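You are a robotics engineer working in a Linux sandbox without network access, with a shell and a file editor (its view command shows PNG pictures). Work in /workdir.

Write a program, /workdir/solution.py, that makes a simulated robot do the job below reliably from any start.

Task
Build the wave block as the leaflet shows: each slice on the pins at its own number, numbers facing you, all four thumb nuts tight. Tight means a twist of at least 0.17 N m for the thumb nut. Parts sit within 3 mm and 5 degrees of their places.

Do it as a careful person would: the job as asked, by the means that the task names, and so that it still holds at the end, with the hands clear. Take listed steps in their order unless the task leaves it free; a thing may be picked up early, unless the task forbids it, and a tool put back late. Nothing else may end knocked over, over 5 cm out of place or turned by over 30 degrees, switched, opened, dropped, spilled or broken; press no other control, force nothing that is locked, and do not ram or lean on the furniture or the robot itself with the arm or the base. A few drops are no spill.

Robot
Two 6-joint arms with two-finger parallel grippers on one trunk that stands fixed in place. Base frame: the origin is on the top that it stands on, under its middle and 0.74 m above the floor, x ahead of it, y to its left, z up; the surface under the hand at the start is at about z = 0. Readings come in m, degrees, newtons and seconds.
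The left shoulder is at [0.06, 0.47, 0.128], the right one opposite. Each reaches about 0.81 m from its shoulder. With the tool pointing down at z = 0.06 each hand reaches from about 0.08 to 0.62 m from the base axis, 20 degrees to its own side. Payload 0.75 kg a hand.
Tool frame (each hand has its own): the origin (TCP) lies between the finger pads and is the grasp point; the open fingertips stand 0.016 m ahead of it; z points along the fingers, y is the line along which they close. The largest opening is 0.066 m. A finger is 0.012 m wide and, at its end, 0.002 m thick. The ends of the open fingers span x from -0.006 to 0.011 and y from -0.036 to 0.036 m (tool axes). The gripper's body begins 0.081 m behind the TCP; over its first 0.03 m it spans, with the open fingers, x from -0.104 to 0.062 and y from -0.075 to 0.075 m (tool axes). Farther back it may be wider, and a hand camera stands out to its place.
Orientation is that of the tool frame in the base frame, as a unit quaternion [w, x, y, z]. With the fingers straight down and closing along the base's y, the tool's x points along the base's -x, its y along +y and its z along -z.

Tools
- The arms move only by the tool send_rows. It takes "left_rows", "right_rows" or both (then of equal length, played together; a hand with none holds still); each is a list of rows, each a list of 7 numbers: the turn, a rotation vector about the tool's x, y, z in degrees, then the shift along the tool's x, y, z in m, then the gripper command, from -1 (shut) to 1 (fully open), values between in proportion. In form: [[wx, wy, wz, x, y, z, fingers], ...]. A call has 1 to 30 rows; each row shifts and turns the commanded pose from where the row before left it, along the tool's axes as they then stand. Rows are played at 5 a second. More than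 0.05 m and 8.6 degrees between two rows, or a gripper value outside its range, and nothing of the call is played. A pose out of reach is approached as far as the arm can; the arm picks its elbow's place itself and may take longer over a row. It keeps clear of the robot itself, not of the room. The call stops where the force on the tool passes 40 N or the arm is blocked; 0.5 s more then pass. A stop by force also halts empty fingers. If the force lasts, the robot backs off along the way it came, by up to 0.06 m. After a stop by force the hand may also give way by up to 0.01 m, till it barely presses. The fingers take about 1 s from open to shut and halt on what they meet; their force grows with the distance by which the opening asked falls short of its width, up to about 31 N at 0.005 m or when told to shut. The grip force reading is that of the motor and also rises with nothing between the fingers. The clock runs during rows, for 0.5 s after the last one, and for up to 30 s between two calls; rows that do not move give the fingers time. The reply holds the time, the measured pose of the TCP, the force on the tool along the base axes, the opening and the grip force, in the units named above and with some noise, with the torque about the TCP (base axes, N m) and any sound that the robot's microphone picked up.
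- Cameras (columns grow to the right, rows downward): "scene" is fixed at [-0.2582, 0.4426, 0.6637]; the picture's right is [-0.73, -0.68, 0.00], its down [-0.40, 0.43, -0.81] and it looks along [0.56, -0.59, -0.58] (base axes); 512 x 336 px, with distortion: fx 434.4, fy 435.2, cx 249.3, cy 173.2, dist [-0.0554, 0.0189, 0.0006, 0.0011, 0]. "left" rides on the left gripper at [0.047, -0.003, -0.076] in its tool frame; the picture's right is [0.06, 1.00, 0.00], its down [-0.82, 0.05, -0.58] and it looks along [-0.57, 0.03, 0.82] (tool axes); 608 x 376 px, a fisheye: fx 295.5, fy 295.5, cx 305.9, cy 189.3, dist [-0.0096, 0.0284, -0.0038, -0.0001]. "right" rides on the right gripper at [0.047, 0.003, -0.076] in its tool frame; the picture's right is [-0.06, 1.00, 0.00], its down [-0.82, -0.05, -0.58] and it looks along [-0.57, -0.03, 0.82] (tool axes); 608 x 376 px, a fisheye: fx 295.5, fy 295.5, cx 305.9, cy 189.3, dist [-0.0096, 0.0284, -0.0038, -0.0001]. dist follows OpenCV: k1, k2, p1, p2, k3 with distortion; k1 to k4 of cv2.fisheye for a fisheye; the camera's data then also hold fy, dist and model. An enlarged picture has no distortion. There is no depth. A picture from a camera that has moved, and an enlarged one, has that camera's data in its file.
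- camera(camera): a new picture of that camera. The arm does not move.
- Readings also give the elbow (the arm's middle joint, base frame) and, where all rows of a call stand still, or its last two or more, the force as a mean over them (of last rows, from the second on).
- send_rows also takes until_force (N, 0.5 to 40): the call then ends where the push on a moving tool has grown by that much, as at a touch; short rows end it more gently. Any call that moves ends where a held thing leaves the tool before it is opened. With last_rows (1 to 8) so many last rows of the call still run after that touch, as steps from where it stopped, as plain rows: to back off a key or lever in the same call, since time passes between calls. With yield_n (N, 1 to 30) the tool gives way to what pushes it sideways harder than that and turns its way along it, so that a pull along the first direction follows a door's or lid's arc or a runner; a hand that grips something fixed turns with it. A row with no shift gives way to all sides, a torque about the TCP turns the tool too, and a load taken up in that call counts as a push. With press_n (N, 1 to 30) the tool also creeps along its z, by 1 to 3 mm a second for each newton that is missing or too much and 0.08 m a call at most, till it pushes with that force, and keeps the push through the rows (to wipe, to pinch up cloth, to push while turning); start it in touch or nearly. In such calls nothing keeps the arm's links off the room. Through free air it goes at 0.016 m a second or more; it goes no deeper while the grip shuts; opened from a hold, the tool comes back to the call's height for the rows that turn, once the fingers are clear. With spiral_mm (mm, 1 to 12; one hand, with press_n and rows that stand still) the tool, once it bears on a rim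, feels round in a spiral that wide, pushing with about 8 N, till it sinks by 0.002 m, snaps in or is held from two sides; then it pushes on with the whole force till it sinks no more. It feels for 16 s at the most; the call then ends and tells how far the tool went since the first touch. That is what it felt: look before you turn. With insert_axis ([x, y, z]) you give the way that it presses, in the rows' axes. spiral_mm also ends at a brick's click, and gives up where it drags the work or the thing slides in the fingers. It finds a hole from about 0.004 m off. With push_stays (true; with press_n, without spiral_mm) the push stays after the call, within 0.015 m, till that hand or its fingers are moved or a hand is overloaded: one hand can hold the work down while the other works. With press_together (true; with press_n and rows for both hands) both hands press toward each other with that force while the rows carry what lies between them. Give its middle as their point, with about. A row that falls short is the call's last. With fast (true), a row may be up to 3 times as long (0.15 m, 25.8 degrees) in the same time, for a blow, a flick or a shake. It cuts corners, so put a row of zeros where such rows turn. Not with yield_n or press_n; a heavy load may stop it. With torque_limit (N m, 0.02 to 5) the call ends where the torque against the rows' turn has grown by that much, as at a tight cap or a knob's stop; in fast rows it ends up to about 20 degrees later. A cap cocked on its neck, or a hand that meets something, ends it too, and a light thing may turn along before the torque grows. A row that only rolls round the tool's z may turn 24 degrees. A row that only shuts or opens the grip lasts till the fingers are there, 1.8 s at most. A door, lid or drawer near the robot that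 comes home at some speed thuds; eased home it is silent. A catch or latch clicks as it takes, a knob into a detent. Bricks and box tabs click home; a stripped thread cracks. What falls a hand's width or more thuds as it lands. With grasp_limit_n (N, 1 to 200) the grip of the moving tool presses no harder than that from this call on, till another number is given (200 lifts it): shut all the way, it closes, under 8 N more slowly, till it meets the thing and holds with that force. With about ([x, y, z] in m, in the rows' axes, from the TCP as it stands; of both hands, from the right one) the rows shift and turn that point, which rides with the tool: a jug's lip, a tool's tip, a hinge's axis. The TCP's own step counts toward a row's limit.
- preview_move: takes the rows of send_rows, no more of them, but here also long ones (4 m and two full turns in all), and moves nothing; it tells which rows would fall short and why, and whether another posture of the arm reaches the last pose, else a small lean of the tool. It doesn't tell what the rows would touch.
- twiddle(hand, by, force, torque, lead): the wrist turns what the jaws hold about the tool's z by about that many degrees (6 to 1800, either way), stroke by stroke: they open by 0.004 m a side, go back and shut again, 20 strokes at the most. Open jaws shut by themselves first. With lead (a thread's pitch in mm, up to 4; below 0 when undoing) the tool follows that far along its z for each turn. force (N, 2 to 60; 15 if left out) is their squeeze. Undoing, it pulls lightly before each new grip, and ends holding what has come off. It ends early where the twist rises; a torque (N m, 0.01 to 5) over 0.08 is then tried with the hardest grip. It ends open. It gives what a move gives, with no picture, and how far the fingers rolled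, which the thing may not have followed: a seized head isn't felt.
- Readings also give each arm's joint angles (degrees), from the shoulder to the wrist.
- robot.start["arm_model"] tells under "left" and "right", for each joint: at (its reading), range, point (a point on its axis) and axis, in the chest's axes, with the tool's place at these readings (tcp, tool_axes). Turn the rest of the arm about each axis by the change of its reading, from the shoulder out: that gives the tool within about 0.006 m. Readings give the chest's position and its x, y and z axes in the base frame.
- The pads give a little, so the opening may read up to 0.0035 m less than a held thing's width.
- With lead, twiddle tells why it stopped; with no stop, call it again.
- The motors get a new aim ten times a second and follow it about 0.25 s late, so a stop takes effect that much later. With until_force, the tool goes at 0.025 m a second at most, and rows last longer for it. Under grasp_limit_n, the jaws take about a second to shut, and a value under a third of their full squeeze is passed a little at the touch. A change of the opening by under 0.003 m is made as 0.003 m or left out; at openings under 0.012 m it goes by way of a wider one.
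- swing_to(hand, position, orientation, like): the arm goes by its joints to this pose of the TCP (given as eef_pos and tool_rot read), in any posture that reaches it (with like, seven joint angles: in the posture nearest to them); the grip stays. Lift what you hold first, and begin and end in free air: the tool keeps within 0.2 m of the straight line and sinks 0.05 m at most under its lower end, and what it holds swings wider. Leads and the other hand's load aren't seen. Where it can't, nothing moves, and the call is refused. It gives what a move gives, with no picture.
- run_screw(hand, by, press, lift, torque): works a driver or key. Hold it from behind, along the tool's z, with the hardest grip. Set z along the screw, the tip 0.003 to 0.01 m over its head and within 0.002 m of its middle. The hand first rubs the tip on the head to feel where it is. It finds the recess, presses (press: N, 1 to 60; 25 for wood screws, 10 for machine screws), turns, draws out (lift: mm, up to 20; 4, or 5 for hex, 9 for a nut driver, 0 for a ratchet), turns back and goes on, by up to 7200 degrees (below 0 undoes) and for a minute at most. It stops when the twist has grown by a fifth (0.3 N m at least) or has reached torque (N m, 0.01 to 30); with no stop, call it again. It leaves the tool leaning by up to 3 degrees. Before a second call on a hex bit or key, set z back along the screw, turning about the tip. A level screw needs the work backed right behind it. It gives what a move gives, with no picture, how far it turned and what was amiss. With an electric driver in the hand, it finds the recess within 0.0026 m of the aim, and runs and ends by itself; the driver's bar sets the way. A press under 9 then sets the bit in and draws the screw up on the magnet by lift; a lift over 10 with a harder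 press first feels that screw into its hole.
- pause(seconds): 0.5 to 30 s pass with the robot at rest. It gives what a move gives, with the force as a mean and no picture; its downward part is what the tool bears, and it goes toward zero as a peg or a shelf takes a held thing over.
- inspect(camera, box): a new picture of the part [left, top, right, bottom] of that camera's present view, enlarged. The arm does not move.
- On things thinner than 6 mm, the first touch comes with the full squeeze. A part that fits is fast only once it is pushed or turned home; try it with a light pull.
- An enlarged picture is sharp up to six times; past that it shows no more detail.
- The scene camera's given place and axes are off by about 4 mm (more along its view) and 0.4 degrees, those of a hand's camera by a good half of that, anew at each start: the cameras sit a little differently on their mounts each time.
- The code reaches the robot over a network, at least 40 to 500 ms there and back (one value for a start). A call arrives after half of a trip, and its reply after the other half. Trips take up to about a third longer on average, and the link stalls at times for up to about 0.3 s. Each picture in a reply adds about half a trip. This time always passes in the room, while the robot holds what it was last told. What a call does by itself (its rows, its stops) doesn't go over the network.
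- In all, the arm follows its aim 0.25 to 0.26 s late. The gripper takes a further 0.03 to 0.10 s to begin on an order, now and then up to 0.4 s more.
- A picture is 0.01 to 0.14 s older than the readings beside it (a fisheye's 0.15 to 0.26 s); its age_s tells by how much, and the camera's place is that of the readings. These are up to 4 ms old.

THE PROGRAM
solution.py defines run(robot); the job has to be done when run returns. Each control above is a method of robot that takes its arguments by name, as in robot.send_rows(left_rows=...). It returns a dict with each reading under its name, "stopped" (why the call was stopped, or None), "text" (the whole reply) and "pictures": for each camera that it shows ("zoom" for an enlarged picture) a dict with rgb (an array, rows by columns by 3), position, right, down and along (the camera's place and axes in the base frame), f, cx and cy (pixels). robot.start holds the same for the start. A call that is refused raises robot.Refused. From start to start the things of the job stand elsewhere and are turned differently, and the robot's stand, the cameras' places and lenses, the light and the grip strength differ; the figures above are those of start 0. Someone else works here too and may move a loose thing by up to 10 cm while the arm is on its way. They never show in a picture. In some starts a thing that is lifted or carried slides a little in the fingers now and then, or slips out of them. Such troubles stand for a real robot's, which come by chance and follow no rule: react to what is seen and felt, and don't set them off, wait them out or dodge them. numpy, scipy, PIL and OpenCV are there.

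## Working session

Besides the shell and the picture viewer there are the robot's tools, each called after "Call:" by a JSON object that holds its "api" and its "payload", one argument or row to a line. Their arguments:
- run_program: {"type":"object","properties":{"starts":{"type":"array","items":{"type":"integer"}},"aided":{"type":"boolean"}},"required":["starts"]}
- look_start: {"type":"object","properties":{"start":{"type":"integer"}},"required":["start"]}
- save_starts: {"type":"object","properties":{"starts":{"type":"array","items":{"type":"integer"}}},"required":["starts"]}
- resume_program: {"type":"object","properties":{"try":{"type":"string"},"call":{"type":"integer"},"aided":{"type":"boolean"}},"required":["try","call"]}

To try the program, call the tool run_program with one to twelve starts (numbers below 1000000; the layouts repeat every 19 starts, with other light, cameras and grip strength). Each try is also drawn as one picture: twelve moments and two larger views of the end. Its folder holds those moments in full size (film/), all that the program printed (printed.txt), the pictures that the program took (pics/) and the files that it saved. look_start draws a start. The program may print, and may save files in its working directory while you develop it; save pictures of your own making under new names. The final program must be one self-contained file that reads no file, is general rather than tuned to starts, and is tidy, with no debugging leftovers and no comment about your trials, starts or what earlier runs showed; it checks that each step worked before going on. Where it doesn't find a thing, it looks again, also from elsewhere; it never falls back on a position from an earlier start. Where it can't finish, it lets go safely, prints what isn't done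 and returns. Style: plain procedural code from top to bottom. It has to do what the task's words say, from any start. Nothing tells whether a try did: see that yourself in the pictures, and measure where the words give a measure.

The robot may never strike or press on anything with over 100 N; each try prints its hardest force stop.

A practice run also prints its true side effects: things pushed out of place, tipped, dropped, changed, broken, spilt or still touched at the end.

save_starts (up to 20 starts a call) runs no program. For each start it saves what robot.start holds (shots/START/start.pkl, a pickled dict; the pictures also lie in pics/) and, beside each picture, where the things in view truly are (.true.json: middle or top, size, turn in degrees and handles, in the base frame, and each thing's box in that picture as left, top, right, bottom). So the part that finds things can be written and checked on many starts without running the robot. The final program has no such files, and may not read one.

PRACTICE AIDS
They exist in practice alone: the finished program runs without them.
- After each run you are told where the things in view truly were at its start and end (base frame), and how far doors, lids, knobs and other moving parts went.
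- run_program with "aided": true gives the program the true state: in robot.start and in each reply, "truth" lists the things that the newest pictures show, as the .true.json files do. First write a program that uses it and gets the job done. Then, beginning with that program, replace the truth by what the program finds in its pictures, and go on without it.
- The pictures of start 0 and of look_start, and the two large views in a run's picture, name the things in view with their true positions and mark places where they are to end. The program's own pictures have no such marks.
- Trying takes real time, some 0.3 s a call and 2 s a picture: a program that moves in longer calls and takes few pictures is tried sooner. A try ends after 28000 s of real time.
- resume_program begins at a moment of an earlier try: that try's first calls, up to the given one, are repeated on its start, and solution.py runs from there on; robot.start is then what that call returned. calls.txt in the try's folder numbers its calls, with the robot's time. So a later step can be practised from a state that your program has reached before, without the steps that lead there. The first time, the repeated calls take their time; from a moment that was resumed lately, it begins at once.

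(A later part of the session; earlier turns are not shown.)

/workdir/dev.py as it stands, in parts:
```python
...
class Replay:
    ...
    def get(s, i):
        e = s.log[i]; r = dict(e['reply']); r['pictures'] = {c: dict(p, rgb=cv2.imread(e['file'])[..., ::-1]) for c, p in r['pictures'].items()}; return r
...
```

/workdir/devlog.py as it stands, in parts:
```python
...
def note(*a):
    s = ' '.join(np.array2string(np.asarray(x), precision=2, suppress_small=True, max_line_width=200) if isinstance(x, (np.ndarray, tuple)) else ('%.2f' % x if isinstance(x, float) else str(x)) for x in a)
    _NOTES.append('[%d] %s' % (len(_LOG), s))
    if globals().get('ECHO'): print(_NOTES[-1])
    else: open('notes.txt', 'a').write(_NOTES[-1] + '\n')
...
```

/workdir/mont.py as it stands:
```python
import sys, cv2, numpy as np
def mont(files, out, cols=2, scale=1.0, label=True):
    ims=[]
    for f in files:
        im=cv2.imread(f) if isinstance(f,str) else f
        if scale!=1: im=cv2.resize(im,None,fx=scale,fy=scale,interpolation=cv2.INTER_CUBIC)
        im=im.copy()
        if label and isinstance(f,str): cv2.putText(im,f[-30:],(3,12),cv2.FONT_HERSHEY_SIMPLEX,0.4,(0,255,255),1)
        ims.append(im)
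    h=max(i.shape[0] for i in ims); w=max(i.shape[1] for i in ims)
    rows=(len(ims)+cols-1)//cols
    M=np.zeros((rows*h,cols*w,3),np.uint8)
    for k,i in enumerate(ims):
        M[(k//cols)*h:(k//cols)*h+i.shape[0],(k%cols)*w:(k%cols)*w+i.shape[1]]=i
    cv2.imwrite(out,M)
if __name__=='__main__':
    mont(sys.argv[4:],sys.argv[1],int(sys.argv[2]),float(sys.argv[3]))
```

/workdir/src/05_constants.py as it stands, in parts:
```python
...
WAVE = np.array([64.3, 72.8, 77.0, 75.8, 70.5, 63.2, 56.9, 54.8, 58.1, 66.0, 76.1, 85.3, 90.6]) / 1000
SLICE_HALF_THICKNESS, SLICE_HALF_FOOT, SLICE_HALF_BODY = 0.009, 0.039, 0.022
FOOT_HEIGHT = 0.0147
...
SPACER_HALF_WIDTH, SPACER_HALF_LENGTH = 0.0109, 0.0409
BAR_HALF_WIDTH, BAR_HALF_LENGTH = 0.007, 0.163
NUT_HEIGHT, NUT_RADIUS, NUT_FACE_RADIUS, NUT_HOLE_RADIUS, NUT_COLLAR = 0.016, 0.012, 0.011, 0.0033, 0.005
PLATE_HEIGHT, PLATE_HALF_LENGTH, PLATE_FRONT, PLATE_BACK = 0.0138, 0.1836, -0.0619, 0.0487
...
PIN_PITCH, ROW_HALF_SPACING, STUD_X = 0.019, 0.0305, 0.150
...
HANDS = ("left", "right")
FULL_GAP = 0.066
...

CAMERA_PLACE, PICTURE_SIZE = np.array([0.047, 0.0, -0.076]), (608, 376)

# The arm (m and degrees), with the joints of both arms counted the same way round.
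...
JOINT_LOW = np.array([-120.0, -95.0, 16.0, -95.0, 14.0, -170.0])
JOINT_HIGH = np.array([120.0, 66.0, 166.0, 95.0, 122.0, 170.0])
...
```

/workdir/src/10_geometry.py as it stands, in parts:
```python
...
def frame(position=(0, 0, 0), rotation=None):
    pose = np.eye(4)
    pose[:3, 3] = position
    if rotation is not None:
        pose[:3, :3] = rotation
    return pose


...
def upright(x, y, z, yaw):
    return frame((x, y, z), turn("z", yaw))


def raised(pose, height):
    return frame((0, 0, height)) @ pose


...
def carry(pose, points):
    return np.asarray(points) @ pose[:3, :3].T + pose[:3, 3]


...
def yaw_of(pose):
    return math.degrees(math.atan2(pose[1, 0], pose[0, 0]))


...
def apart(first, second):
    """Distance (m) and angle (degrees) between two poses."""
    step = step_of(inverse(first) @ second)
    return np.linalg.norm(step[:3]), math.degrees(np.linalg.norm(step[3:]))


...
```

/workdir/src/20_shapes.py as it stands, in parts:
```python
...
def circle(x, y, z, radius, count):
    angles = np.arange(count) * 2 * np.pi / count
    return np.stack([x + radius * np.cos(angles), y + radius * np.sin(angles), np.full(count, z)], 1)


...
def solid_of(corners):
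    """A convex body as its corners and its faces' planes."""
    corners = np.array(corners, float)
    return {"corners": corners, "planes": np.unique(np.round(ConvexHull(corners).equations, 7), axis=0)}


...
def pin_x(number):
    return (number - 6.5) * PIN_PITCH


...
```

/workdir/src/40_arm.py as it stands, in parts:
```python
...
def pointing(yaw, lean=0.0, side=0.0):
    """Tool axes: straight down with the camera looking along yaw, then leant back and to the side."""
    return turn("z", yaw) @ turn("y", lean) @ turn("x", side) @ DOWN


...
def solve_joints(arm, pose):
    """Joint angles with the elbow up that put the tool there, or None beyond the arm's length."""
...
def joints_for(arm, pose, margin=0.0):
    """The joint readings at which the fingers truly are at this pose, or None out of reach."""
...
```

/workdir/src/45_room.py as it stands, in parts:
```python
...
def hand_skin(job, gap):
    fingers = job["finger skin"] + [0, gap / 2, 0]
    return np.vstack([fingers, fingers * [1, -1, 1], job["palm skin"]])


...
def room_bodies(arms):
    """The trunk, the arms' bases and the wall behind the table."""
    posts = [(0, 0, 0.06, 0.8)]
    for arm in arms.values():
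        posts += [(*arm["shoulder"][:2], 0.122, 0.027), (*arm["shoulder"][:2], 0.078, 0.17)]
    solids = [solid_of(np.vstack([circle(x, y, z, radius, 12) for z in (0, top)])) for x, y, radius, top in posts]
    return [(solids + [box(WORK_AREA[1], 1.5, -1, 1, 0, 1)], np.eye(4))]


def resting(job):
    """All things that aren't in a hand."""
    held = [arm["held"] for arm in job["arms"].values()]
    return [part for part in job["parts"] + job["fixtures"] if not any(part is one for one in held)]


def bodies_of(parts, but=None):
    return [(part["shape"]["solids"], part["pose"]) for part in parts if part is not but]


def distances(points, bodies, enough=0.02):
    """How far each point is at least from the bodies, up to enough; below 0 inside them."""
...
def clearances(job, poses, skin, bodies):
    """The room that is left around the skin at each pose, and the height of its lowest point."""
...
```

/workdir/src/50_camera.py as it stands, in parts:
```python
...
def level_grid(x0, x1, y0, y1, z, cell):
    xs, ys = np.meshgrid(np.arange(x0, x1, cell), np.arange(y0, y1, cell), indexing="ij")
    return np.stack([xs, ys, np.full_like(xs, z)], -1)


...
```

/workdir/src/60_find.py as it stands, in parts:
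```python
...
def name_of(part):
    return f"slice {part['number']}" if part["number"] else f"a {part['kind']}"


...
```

View /workdir/v/a.png

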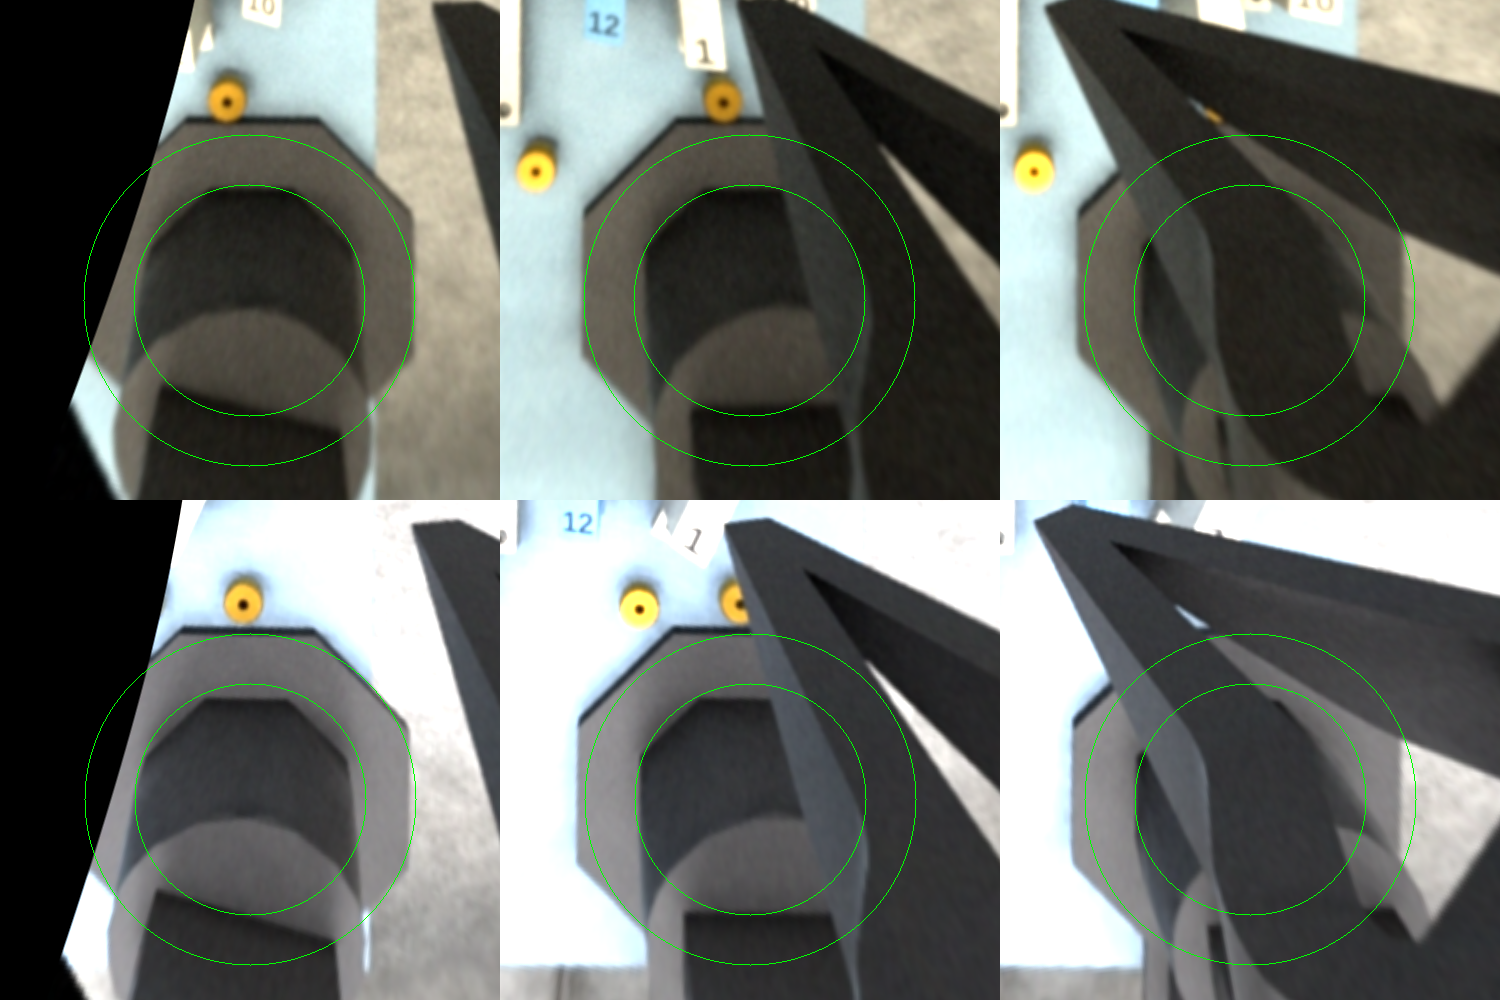

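```bash
cd /workdir && python3 - <<'EOF'
p='/workdir/src/45_room.py'; s=open(p).read()
s=s.replace('''    posts = [(0, 0, 0.06, 0.8)]
''','''    posts = [(0, 0, 0.064, 0.8)]
''').replace("0.122, 0.027","0.111, 0.02").replace("0.078, 0.17","0.074, 0.17")
s=s.replace('''    solids = [solid_of(np.vstack([circle(x, y, z, radius, 12) for z in (0, top)])) for x, y, radius, top in posts]
''','''    solids = [solid_of(np.vstack([circle(x, y, z, radius, 16)[1::2] for z in (0, top)])) for x, y, radius, top in posts]
''')
open(p,'w').write(s)
p='/workdir/src/05_constants.py'; s=open(p).read()
s=s.replace('''
CAMERA_PLACE,''','''PAD = np.array([0.003, 0.0, 0.012])
CAMERA_PLACE,''')
open(p,'w').write(s)
EOF
cat > src/70_plan.py <<'EOF'


# ---------------------------------------------------------------- choosing grasps

def new_grasp(point, yaw, lean, width, cost, seats):
    """The pads meet the part at this point of its frame; seats tells if it can be put in place like that."""
    axes = pointing(yaw, lean)
    return {"pose": frame(np.array(point) - axes @ PAD, axes), "width": width, "lean": lean, "cost": cost, "seats": seats}


def grasps_of(part):
    grasps, leans = [], (0, -12, 12, -25, 25, -40, 40, -52, 52)
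    if part["kind"] == "slice":
        low = WAVE[part["number"] - 1:part["number"] + 1].min()
        for lean in leans:
            for height in (0.032, 0.044):
                cost = abs(lean + 12) / 25 + (height - 0.032) * 30
                grasps += [new_grasp((0, 0, height), yaw, lean, 2 * SLICE_HALF_BODY, cost, yaw == 180 and -25 <= lean <= 0)
                           for yaw in (0, 180)]
            grasps += [new_grasp((0, 0, low - 0.016), yaw, lean, 2 * SLICE_HALF_THICKNESS, 1 + abs(lean) / 25, False)
                       for yaw in (90, 270)]
    elif part["kind"] == "spacer":
        grasps = [new_grasp((0, y, 0.010), yaw, lean, 2 * SPACER_HALF_WIDTH, abs(lean) / 25 + abs(y) * 30, True)
                  for yaw in (90, 270) for lean in leans for y in (0, -0.012, 0.012, -0.024, 0.024)]
    elif part["kind"] == "bar":
        grasps = [new_grasp((0, y, 0.010), yaw, lean, 2 * BAR_HALF_WIDTH, abs(lean) / 25 + abs(y) * 60, False)
                  for yaw in (90, 270) for lean in leans for y in (0, -0.02, 0.02)]
    else:
        grasps = [new_grasp(pointing(yaw) @ PAD * [1, 1, 0] + [0, 0, 0.0115], yaw, lean, 2 * NUT_RADIUS,
                            abs(lean) / 25, lean == 0) for yaw in range(0, 360, 30) for lean in leans[:1] + leans[3:7]]
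    return grasps


def opening_for(grasp, slack):
    return min(grasp["width"] + 2 * slack, FULL_GAP)


def rate_grasps(job, arm, part, pose, grasps, slack, bodies, least=0.003):
    """The cost of each grasp on the part at this pose, with the fingers open by slack; inf where it won't do."""
    costs, own = np.full(len(grasps), np.inf), [(part["shape"]["solids"], pose)]
    tools = [pose @ grasp["pose"] for grasp in grasps]
    for index, (grasp, tool) in enumerate(zip(grasps, tools)):
        joints = joints_for(arm, tool, 3.0)
        if joints is not None and joints_for(arm, raised(tool, 0.045)) is not None and tool[2, 2] < -0.5:
            spare = np.minimum(joints - JOINT_LOW, JOINT_HIGH - joints).min()
            costs[index] = grasp["cost"] + max(0.0, 1 - spare / 20) + abs(joints[5]) / 300 + abs(joints[3]) / 90
    for gap in {opening_for(grasp, slack) for grasp in grasps}:
        chosen = [index for index in np.nonzero(costs < np.inf)[0] if opening_for(grasps[index], slack) == gap]
        if chosen:
            poses, skin = [tools[index] for index in chosen], hand_skin(job, gap)
            room, low = clearances(job, poses, skin, bodies)
            own_room = distances(np.vstack([carry(tool, skin) for tool in poses]), own).reshape(len(poses), -1).min(1)
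            fits = (room > least) & (low > 0.0015) & (own_room > 0.6 * slack)
            costs[chosen] += np.where(fits, 5 * np.clip(1 - room / 0.012, 0, 1) ** 2, np.inf)
    return costs


def free_spots(job, part, bodies):
    """Upright poses on the bare table for setting the part down, with a cost for each place."""
    grid = level_grid(0.12, 0.5, -0.46, 0.3, 0, 0.02).reshape(-1, 3)
    yaws = {"nut": [0], "slice": range(0, 360, 30)}.get(part["kind"], range(0, 180, 15))
    reach = np.max([np.linalg.norm((grid - arm["shoulder"])[:, :2], axis=1) for arm in job["arms"].values()], axis=0)
    outline = part["shape"]["skin"][part["shape"]["skin"][:, 2] < 0.008]
    grid_room = distances(grid + [0, 0, 0.005], bodies + job["room"], 0.06)
    spots = []
    for yaw in yaws:
        poses = [upright(x, y, 0, yaw) for x, y, _ in grid[grid_room > 0.02]]
        room = clearances(job, poses, outline + [0, 0, 0.002], bodies)[0]
        costs = np.maximum(reach - 0.5, 0)[grid_room > 0.02] * 12 + (0.06 - grid_room[grid_room > 0.02]) * 40
        spots += [(cost, pose) for cost, pose, free in zip(costs, poses, room) if free > 0.012]
    return sorted(spots, key=lambda spot: spot[0])


def best_of(arms, costs):
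    """The least cost over the hands' lists of costs, with its hand and index."""
    return min((own.min(), hand, int(own.argmin())) for hand, own in zip(arms, costs))


def plan_move(job, part, goals):
    """How to get the part to one of its goals: the hand, the grasp, and the goal or a spot on the way."""
    arms, grasps, bodies = job["arms"], grasps_of(part), bodies_of(resting(job), part)
    picks = {hand: rate_grasps(job, arm, part, part["pose"], grasps, PICK_SLACK, bodies) for hand, arm in arms.items()}
    seats = {hand: np.full((len(goals), len(grasps)), np.inf) for hand in arms}
    seating = [index for index, grasp in enumerate(grasps) if grasp["seats"]]
    for hand, arm in arms.items():
        for row, goal in zip(seats[hand], goals):
            row[seating] = rate_grasps(job, arm, part, goal, [grasps[index] for index in seating], SEAT_SLACK, bodies, 0.0025)
    plans = []
    for hand in arms:
        total = picks[hand] + seats[hand]
        row, index = np.unravel_index(total.argmin(), total.shape)
        plans.append((total[row, index], {"hand": hand, "grasp": grasps[index], "goal": goals[row], "last": True}))
    seats = {hand: costs.min(0) for hand, costs in seats.items()}
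    if part["kind"] == "nut":
        seats = {hand: np.where([grasp["seats"] for grasp in grasps], costs.min(), np.inf) for hand, costs in seats.items()}
    floor = min(costs.min() for costs in picks.values()) + min(costs.min() for costs in seats.values()) + REGRASP_COST
    if floor < min(plan[0] for plan in plans):
        plans += plans_by_table(job, part, grasps, bodies, picks, seats)
    cost, plan = min(plans, key=lambda plan: plan[0])
    note('plan', name_of(part), plan['hand'], 'last' if plan['last'] else plan['goal'][:2,3], 'cost', float(cost), 'lean', plan['grasp']['lean'], 'width', plan['grasp']['width']*1000)
    return plan if cost < np.inf else None


def cheapest_grasp(job, part, spot, grasps, bodies, costs):
    """The best of the grasps that have a finite cost for a hand so far, when used at the spot too."""
    best = np.inf, None, None
    for hand, own in costs.items():
        chosen = [index for index in np.argsort(own)[:14] if own[index] < np.inf]
        if chosen:
            total = own[chosen] + rate_grasps(job, job["arms"][hand], part, spot, [grasps[index] for index in chosen],
                                              PICK_SLACK, bodies, 0.005)
            if total.min() < best[0]:
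                best = total.min(), hand, grasps[chosen[total.argmin()]]
    return best


def plans_by_table(job, part, grasps, bodies, picks, seats):
    """Ways that set the part down first: where it can be taken for seating, or at least taken anew."""
    plans, complete = [], 0
    for spot_cost, spot in free_spots(job, part, bodies)[:500]:
        if complete >= 25:
            break
        if apart(spot, part["pose"])[0] < 0.015 and apart(spot, part["pose"])[1] < 20:
            continue
        second = cheapest_grasp(job, part, spot, grasps, bodies, seats)[0]
        if second == np.inf and len(plans) >= 25:
            continue
        first, hand, grasp = cheapest_grasp(job, part, spot, grasps, bodies, picks)
        if first < np.inf:
            complete += second < np.inf
            plans.append((REGRASP_COST + spot_cost + first + min(second, 50.0),
                          {"hand": hand, "grasp": grasp, "goal": spot, "last": False}))
    return plans


def seat_of(job, part, index=0):
    """Where a part belongs, in the plate's frame; index counts the places of spacers, bars and nuts."""
    if part["kind"] == "slice":
        return frame((pin_x(part["number"]), 0, PLATE_HEIGHT))
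    if part["kind"] == "spacer":
        return frame(((-STUD_X, STUD_X)[index], 0, PLATE_HEIGHT))
    if part["kind"] == "bar":
        return upright(0, (ROW_HALF_SPACING, -ROW_HALF_SPACING)[index], PLATE_HEIGHT + FOOT_HEIGHT, 90)
    x, y = ((-1, -1), (1, 1), (-1, 1), (1, -1))[index]
    return frame((x * STUD_X, y * ROW_HALF_SPACING, PLATE_HEIGHT + 2 * FOOT_HEIGHT))


def goals_of(job, part, seat):
    """The poses in the room at which the part sits on its seat."""
    yaws = {"slice": [0], "nut": range(0, 360, 30)}.get(part["kind"], [0, 180])
    return [job["plate"] @ seat @ upright(0, 0, 0, yaw) for yaw in yaws]
EOF
cat >> src/05_constants.py <<'EOF'

# How far each finger stands off a part before it is taken and after it is seated (m), and what a regrasp costs.
PICK_SLACK, SEAT_SLACK, REGRASP_COST = 0.007, 0.003, 3.0
EOF
cat > t15.py <<'EOF'
exec(open('dev.py').read())
def load(s):
    job=pickle.load(open(f'runs/006_start{s}/job.pkl','rb')); job['room']=room_bodies(job['arms']); return job
if __name__=='__main__':
  for s in map(int,sys.argv[1:]):
    job=load(s); print('== start',s)
    order=[(p,0) for p in sorted([p for p in job['parts'] if p['number']],key=lambda p:p['number'])]
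    for k in ('spacer','bar','nut'): order+=[(p,i) for i,p in enumerate(sorted([p for p in job['parts'] if p['kind']==k],key=lambda p:-p['pose'][1,3]))]
    for p,i in order:
        if p['kind']=='nut': i=[0,2,1,3][i]
        goals=goals_of(job,p,seat_of(job,p,i)); t=time.time()
        for it in range(4):
            if p['kind']=='bar': break
            pl=plan_move(job,p,goals)
            if pl is None: print('NO PLAN',p['pose'][:2,3]); break
            if pl['last']: break
            p['pose']=pl['goal']
        p['pose']=goals[0]
        if time.time()-t>3: print('    time',round(time.time()-t,1))
EOF
python3 t15.py 0 1
```

```text
== start 0
[0] plan slice 1 right last cost 0.80 lean -12 width 44.00
[0] plan slice 2 right last cost 2.95 lean -12 width 44.00
[0] plan slice 3 right [0.14 0.08] cost 10.41 lean 12 width 44.00
[0] plan slice 3 right last cost 3.18 lean -12 width 44.00
[0] plan slice 4 left [0.12 0.1 ] cost 6.94 lean -12 width 44.00
[0] plan slice 4 right last cost 2.80 lean -12 width 44.00
[0] plan slice 5 right last cost 2.83 lean -12 width 44.00
[0] plan slice 6 right last cost 4.87 lean 0 width 44.00
[0] plan slice 7 left [0.12 0.1 ] cost 7.55 lean -12 width 44.00
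[0] plan slice 7 right last cost 2.83 lean -12 width 44.00
[0] plan slice 8 right last cost 3.35 lean -12 width 44.00
[0] plan slice 9 left [0.12 0.1 ] cost 7.03 lean -12 width 44.00
[0] plan slice 9 right last cost 2.86 lean -12 width 44.00
[0] plan slice 10 right [0.14 0.08] cost 10.52 lean 12 width 44.00
[0] plan slice 10 right last cost 3.27 lean -12 width 44.00
[0] plan slice 11 left [0.12 0.1 ] cost 7.03 lean -12 width 44.00
[0] plan slice 11 right last cost 2.89 lean -12 width 44.00
[0] plan slice 12 right last cost 3.32 lean -12 width 44.00
[0] plan a spacer left last cost inf lean 0 width 21.80
NO PLAN [ 0.4  -0.06]
[0] plan a spacer left last cost inf lean 0 width 21.80
NO PLAN [ 0.41 -0.32]
[0] plan a nut left last cost 0.71 lean 0 width 24.00
[0] plan a nut left [0.12 0.1 ] cost 7.82 lean 25 width 24.00
[0] plan a nut left last cost 0.72 lean 0 width 24.00
[0] plan a nut right last cost 1.86 lean 0 width 24.00
[0] plan a nut left last cost inf lean 0 width 24.00
NO PLAN [ 0.18 -0.46]
== start 1
[0] plan slice 1 right last cost 0.59 lean -12 width 44.00
[0] plan slice 2 left last cost 5.39 lean 0 width 44.00
[0] plan slice 3 right last cost 3.24 lean -12 width 44.00
[0] plan slice 4 left [0.16 0.  ] cost 6.83 lean -12 width 44.00
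[0] plan slice 4 right last cost 2.94 lean -12 width 44.00
[0] plan slice 5 right last cost 3.43 lean -12 width 44.00
[0] plan slice 6 right last cost 4.76 lean -25 width 44.00
[0] plan slice 7 left [ 0.14 -0.04] cost 12.08 lean 25 width 18.00
[0] plan slice 7 right last cost 3.11 lean -12 width 44.00
[0] plan slice 8 right last cost 3.32 lean -12 width 44.00
[0] plan slice 9 left [0.16 0.  ] cost 6.86 lean -12 width 44.00
[0] plan slice 9 right last cost 3.00 lean -12 width 44.00
[0] plan slice 10 right [0.16 0.  ] cost 10.74 lean -40 width 44.00
[0] plan slice 10 right last cost 3.33 lean -12 width 44.00
[0] plan slice 11 left [0.16 0.  ] cost 6.86 lean -12 width 44.00
[0] plan slice 11 right last cost 3.04 lean -12 width 44.00
[0] plan slice 12 right last cost 3.54 lean -12 width 44.00
[0] plan a spacer left last cost inf lean 0 width 21.80
NO PLAN [0.47 0.02]
[0] plan a spacer left last cost inf lean 0 width 21.80
NO PLAN [ 0.48 -0.21]
[0] plan a nut left last cost 0.66 lean 0 width 24.00
[0] plan a nut right [ 0.14 -0.02] cost 6.62 lean 25 width 24.00
[0] plan a nut left last cost 0.73 lean 0 width 24.00
[0] plan a nut right last cost 1.36 lean 0 width 24.00
[0] plan a nut left last cost inf lean 0 width 24.00
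NO PLAN [ 0.18 -0.46]
```

```bash
cd /workdir && cat > t16.py <<'EOF'
from t15 import *
job=load(0); arm=job['arms']['right']
for p in job['parts']:
    if p['number']: p['pose']=goals_of(job,p,seat_of(job,p))[0]
sp=[p for p in job['parts'] if p['kind']=='spacer'][0]; B=bodies_of(resting(job),sp)
for i in (0,1):
    goal=goals_of(job,sp,seat_of(job,sp,i))[0]; print('spacer',i)
    for yaw in (90,270):
      for y in (0,-0.012,-0.024,-0.03):
        row=[]
        for lean in (0,-12,-25,-40,-52,12,25,40,52):
            g=new_grasp((0,y,0.011),yaw,lean,0.0218,0,1)
            r=[clearances(job,[raised(goal,h)@g['pose']],hand_skin(job,0.0218+0.004),B)[0][0] for h in np.arange(0,0.04,0.002)]
            ok=np.nonzero(np.array(r)>0.0025)[0]; row.append((int(ok[0]*2) if len(ok) else 99, ''.join(h[0] for h in HANDS if joints_for(job['arms'][h],goal@g['pose'],3) is not None)))
        print(yaw,y,row)
nut=[p for p in job['parts'] if p['kind']=='nut'][0]; B=bodies_of([p for p in resting(job) if p['number']])
for i in range(4):
    goal=goals_of(job,nut,seat_of(job,nut,i))[0]
    for z in (0.0115,0.014):
      print('nut',i,z,[int(clearances(job,[goal@new_grasp(pointing(yaw)@PAD*[1,1,0]+[0,0,z],yaw,0,0.024,0,1)['pose']],hand_skin(job,0.030),B)[0][0]*1000) for yaw in range(0,360,10)])
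EOF
python3 t16.py
```

```text
spacer 0
90 0 [(14, 'lr'), (16, 'lr'), (18, 'lr'), (99, 'lr'), (99, 'lr'), (16, 'lr'), (16, 'lr'), (18, 'lr'), (14, 'lr')]
90 -0.012 [(14, 'lr'), (16, 'lr'), (12, 'lr'), (99, 'lr'), (99, 'lr'), (18, 'lr'), (22, 'lr'), (26, 'lr'), (30, 'lr')]
90 -0.024 [(12, 'lr'), (10, 'lr'), (6, 'lr'), (99, 'lr'), (99, 'lr'), (18, 'lr'), (26, 'lr'), (38, 'lr'), (99, 'lr')]
90 -0.03 [(12, 'lr'), (8, 'lr'), (0, 'lr'), (99, 'lr'), (99, 'lr'), (18, 'lr'), (26, 'lr'), (38, 'lr'), (99, 'lr')]
270 0 [(14, 'lr'), (16, 'lr'), (18, 'lr'), (18, 'lr'), (10, 'lr'), (16, 'lr'), (16, 'lr'), (99, 'lr'), (99, 'lr')]
270 -0.012 [(14, 'lr'), (18, 'lr'), (22, 'lr'), (30, 'lr'), (32, 'lr'), (14, 'lr'), (99, 'lr'), (99, 'lr'), (99, 'lr')]
270 -0.024 [(14, 'lr'), (18, 'lr'), (26, 'lr'), (36, 'lr'), (99, 'lr'), (12, 'lr'), (99, 'lr'), (99, 'lr'), (99, 'lr')]
270 -0.03 [(14, 'lr'), (18, 'lr'), (26, 'lr'), (36, 'lr'), (99, 'lr'), (99, 'lr'), (99, 'lr'), (99, 'lr'), (99, 'lr')]
spacer 1
90 0 [(99, 'r'), (99, 'r'), (99, 'r'), (99, 'r'), (38, 'r'), (99, 'r'), (99, 'r'), (99, 'r'), (99, 'r')]
90 -0.012 [(99, 'r'), (99, 'r'), (99, 'r'), (34, 'r'), (0, 'r'), (99, 'r'), (99, 'r'), (99, 'r'), (99, 'r')]
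90 -0.024 [(99, 'r'), (36, 'r'), (34, 'r'), (0, 'r'), (0, 'r'), (99, 'r'), (99, 'r'), (99, 'r'), (99, 'r')]
90 -0.03 [(99, 'r'), (36, 'r'), (0, 'r'), (0, 'r'), (0, 'r'), (99, 'r'), (99, 'r'), (99, 'r'), (99, 'r')]
270 0 [(99, 'r'), (99, 'r'), (99, 'r'), (99, 'r'), (38, 'r'), (99, 'r'), (99, 'r'), (99, 'r'), (99, 'r')]
270 -0.012 [(99, 'r'), (99, 'r'), (99, 'r'), (99, 'r'), (99, 'r'), (99, 'r'), (99, 'r'), (36, 'r'), (0, 'r')]
270 -0.024 [(99, 'r'), (99, 'r'), (99, 'r'), (99, 'r'), (99, 'r'), (99, 'r'), (34, 'r'), (0, 'r'), (0, 'r')]
270 -0.03 [(99, 'r'), (99, 'r'), (99, 'r'), (99, 'r'), (99, 'r'), (36, 'r'), (0, 'r'), (0, 'r'), (0, 'r')]
nut 0 0.0115 [18, 20, 20, 16, 13, 11, 10, 5, 4, 5, 7, 6, 6, 4, 5, 8, 9, 13, 18, 20, 19, 15, 11, 11, 9, 4, 4, 7, 7, 5, 5, 4, 6, 9, 12, 14]
nut 0 0.014 [19, 20, 20, 16, 13, 11, 10, 5, 5, 6, 7, 6, 6, 4, 5, 8, 12, 14, 18, 20, 19, 15, 12, 11, 9, 4, 4, 7, 7, 7, 5, 5, 6, 9, 12, 16]
nut 1 0.0115 [6, 9, 14, 11, 6, 3, 0, -1, -3, -1, 0, 0, 0, 0, -3, 0, 0, 4, 9, 13, 18, 13, 7, 5, 2, 0, -3, 0, 0, 0, 0, 0, -3, -2, 0, 2]
nut 1 0.014 [6, 9, 14, 11, 7, 3, 0, -1, -1, 0, 0, 0, 0, 0, -1, 0, 3, 5, 9, 13, 18, 13, 7, 5, 4, 0, -1, 0, 0, 0, 0, 0, -2, -2, 0, 4]
nut 2 0.0115 [18, 14, 12, 9, 6, 4, 5, 5, 7, 7, 4, 4, 9, 11, 11, 15, 19, 20, 18, 13, 9, 8, 5, 4, 6, 6, 7, 5, 4, 5, 10, 11, 13, 16, 20, 20]
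nut 2 0.014 [19, 16, 12, 9, 6, 5, 5, 7, 7, 7, 4, 4, 9, 11, 12, 15, 19, 20, 18, 14, 12, 8, 5, 4, 6, 6, 7, 6, 5, 5, 10, 11, 13, 16, 20, 20]
nut 3 0.0115 [6, 2, 0, -2, -3, 0, 0, 0, 0, 0, -3, 0, 2, 5, 7, 13, 18, 13, 9, 4, 0, 0, -3, 0, 0, 0, 0, -1, -3, -1, 0, 3, 6, 11, 14, 9]
nut 3 0.014 [6, 4, 0, -2, -2, 0, 0, 0, 0, 0, -1, 0, 4, 5, 7, 13, 18, 13, 9, 5, 3, 0, -1, 0, 0, 0, 0, 0, -1, -1, 0, 3, 7, 11, 14, 9]
```

```bash
cd /workdir && python3 - <<'EOF'
p='/workdir/src/70_plan.py'; s=open(p).read()
s=s.replace('''        grasps = [new_grasp((0, y, 0.010), yaw, lean, 2 * SPACER_HALF_WIDTH, abs(lean) / 25 + abs(y) * 30, True)
                  for yaw in (90, 270) for lean in leans for y in (0, -0.012, 0.012, -0.024, 0.024)]
''','''        grasps = [new_grasp((0, side * y, 0.0105), 180 - side * 90, lean, 2 * SPACER_HALF_WIDTH,
                            abs(lean) / 25 + abs(y - 0.01) * 30, True)
                  for side in (-1, 1) for lean in (*leans, -32, 32) for y in (0, -0.03, 0.024, 0.033)]
''')
open(p,'w').write(s)
EOF
cat > t16.py <<'EOF'
from t15 import *
job=load(0); arm=job['arms']['right']
for p in job['parts']:
    if p['number']: p['pose']=goals_of(job,p,seat_of(job,p))[0]
nut=min([p for p in job['parts'] if p['kind']=='nut'],key=lambda p:p['pose'][1,3]); print(nut['pose']); B=bodies_of(resting(job),nut)
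for g in grasps_of(nut):
    T=nut['pose']@g['pose']; q=solve_joints(arm,T)
    if abs(q[3])<25: print(round(yaw_of(T)),g['lean'],q.round(),joints_for(arm,T,3) is not None,np.array(clearances(job,[T],hand_skin(job,0.038),B)).ravel()*1000)
EOF
python3 t16.py
```

```text
[[ 1.   -0.    0.    0.18]
 [ 0.    1.   -0.   -0.46]
 [-0.    0.    1.   -0.  ]
 [ 0.    0.    0.    1.  ]]
-180 0 [  7. -34. 163.   0.  51.   7.] True [-14.57   4.92]
-180 -25 [ 28. -68. 176. -15.  51.  35.] False [-55.49   2.95]
-180 25 [  4.  -8. 149.   2.  64.   3.] True [2.2  3.16]
-180 -40 [147. -62. 181. -21.  95. 151.] False [-65.12   2.47]
-180 40 [  3.   5. 141.   2.  73.   2.] True [1.72 2.79]
-150 0 [  7. -34. 163.   0.  51. -23.] True [-14.22   4.91]
-150 25 [ 17.  -9. 150.  -6.  64.  -9.] True [-7.06  3.15]
-150 40 [ 19.   5. 142.  -7.  73.  -6.] True [-7.48  2.78]
-120 0 [  7. -34. 163.   0.  51. -53.] True [-19.2    4.91]
-120 25 [ 30. -12. 153. -14.  62. -21.] True [-8.24  3.15]
-120 40 [ 36.   2. 147. -16.  70. -13.] True [-9.81  2.78]
-90 0 [  7. -34. 163.   0.  51. -83.] True [-27.54   4.91]
-90 -25 [ -33.  -23.  161.   24.   59. -139.] True [-112.9     2.94]
-90 25 [ 42. -18. 158. -22.  59. -34.] True [-21.3    3.15]
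-60 0 [   7.  -34.  163.    0.   51. -113.] True [-28.47   4.91]
-60 -25 [ -22.  -15.  155.   17.   62. -153.] True [-112.9     2.94]
-60 -40 [ -29.   -1.  149.   20.   69. -163.] True [-137.68    2.46]
-30 0 [   7.  -34.  163.    0.   51. -143.] True [-24.94   4.92]
-30 -25 [  -9.  -11.  151.   10.   64. -165.] True [-100.46    2.94]
-30 -40 [ -13.    3.  143.   11.   73. -170.] False [-116.31    2.46]
0 0 [   7.  -34.  163.    0.   51. -173.] False [-54.74   4.91]
0 -25 [   4.   -9.  149.    2.   65. -177.] False [-3.4   2.94]
0 25 [  28.  -67.  176.  -15.   50. -145.] False [-56.28   3.16]
0 -40 [   3.    5.  141.    2.   74. -178.] False [8.1  2.46]Traceback (most recent call last):
  File "/workdir/t16.py", line 8, in <module>
    if abs(q[3])<25: print(round(yaw_of(T)),g['lean'],q.round(),joints_for(arm,T,3) is not None,np.array(clearances(job,[T],hand_skin(job,0.038),B)).ravel()*1000)
           ~^^^
TypeError: 'NoneType' object is not subscriptable
```

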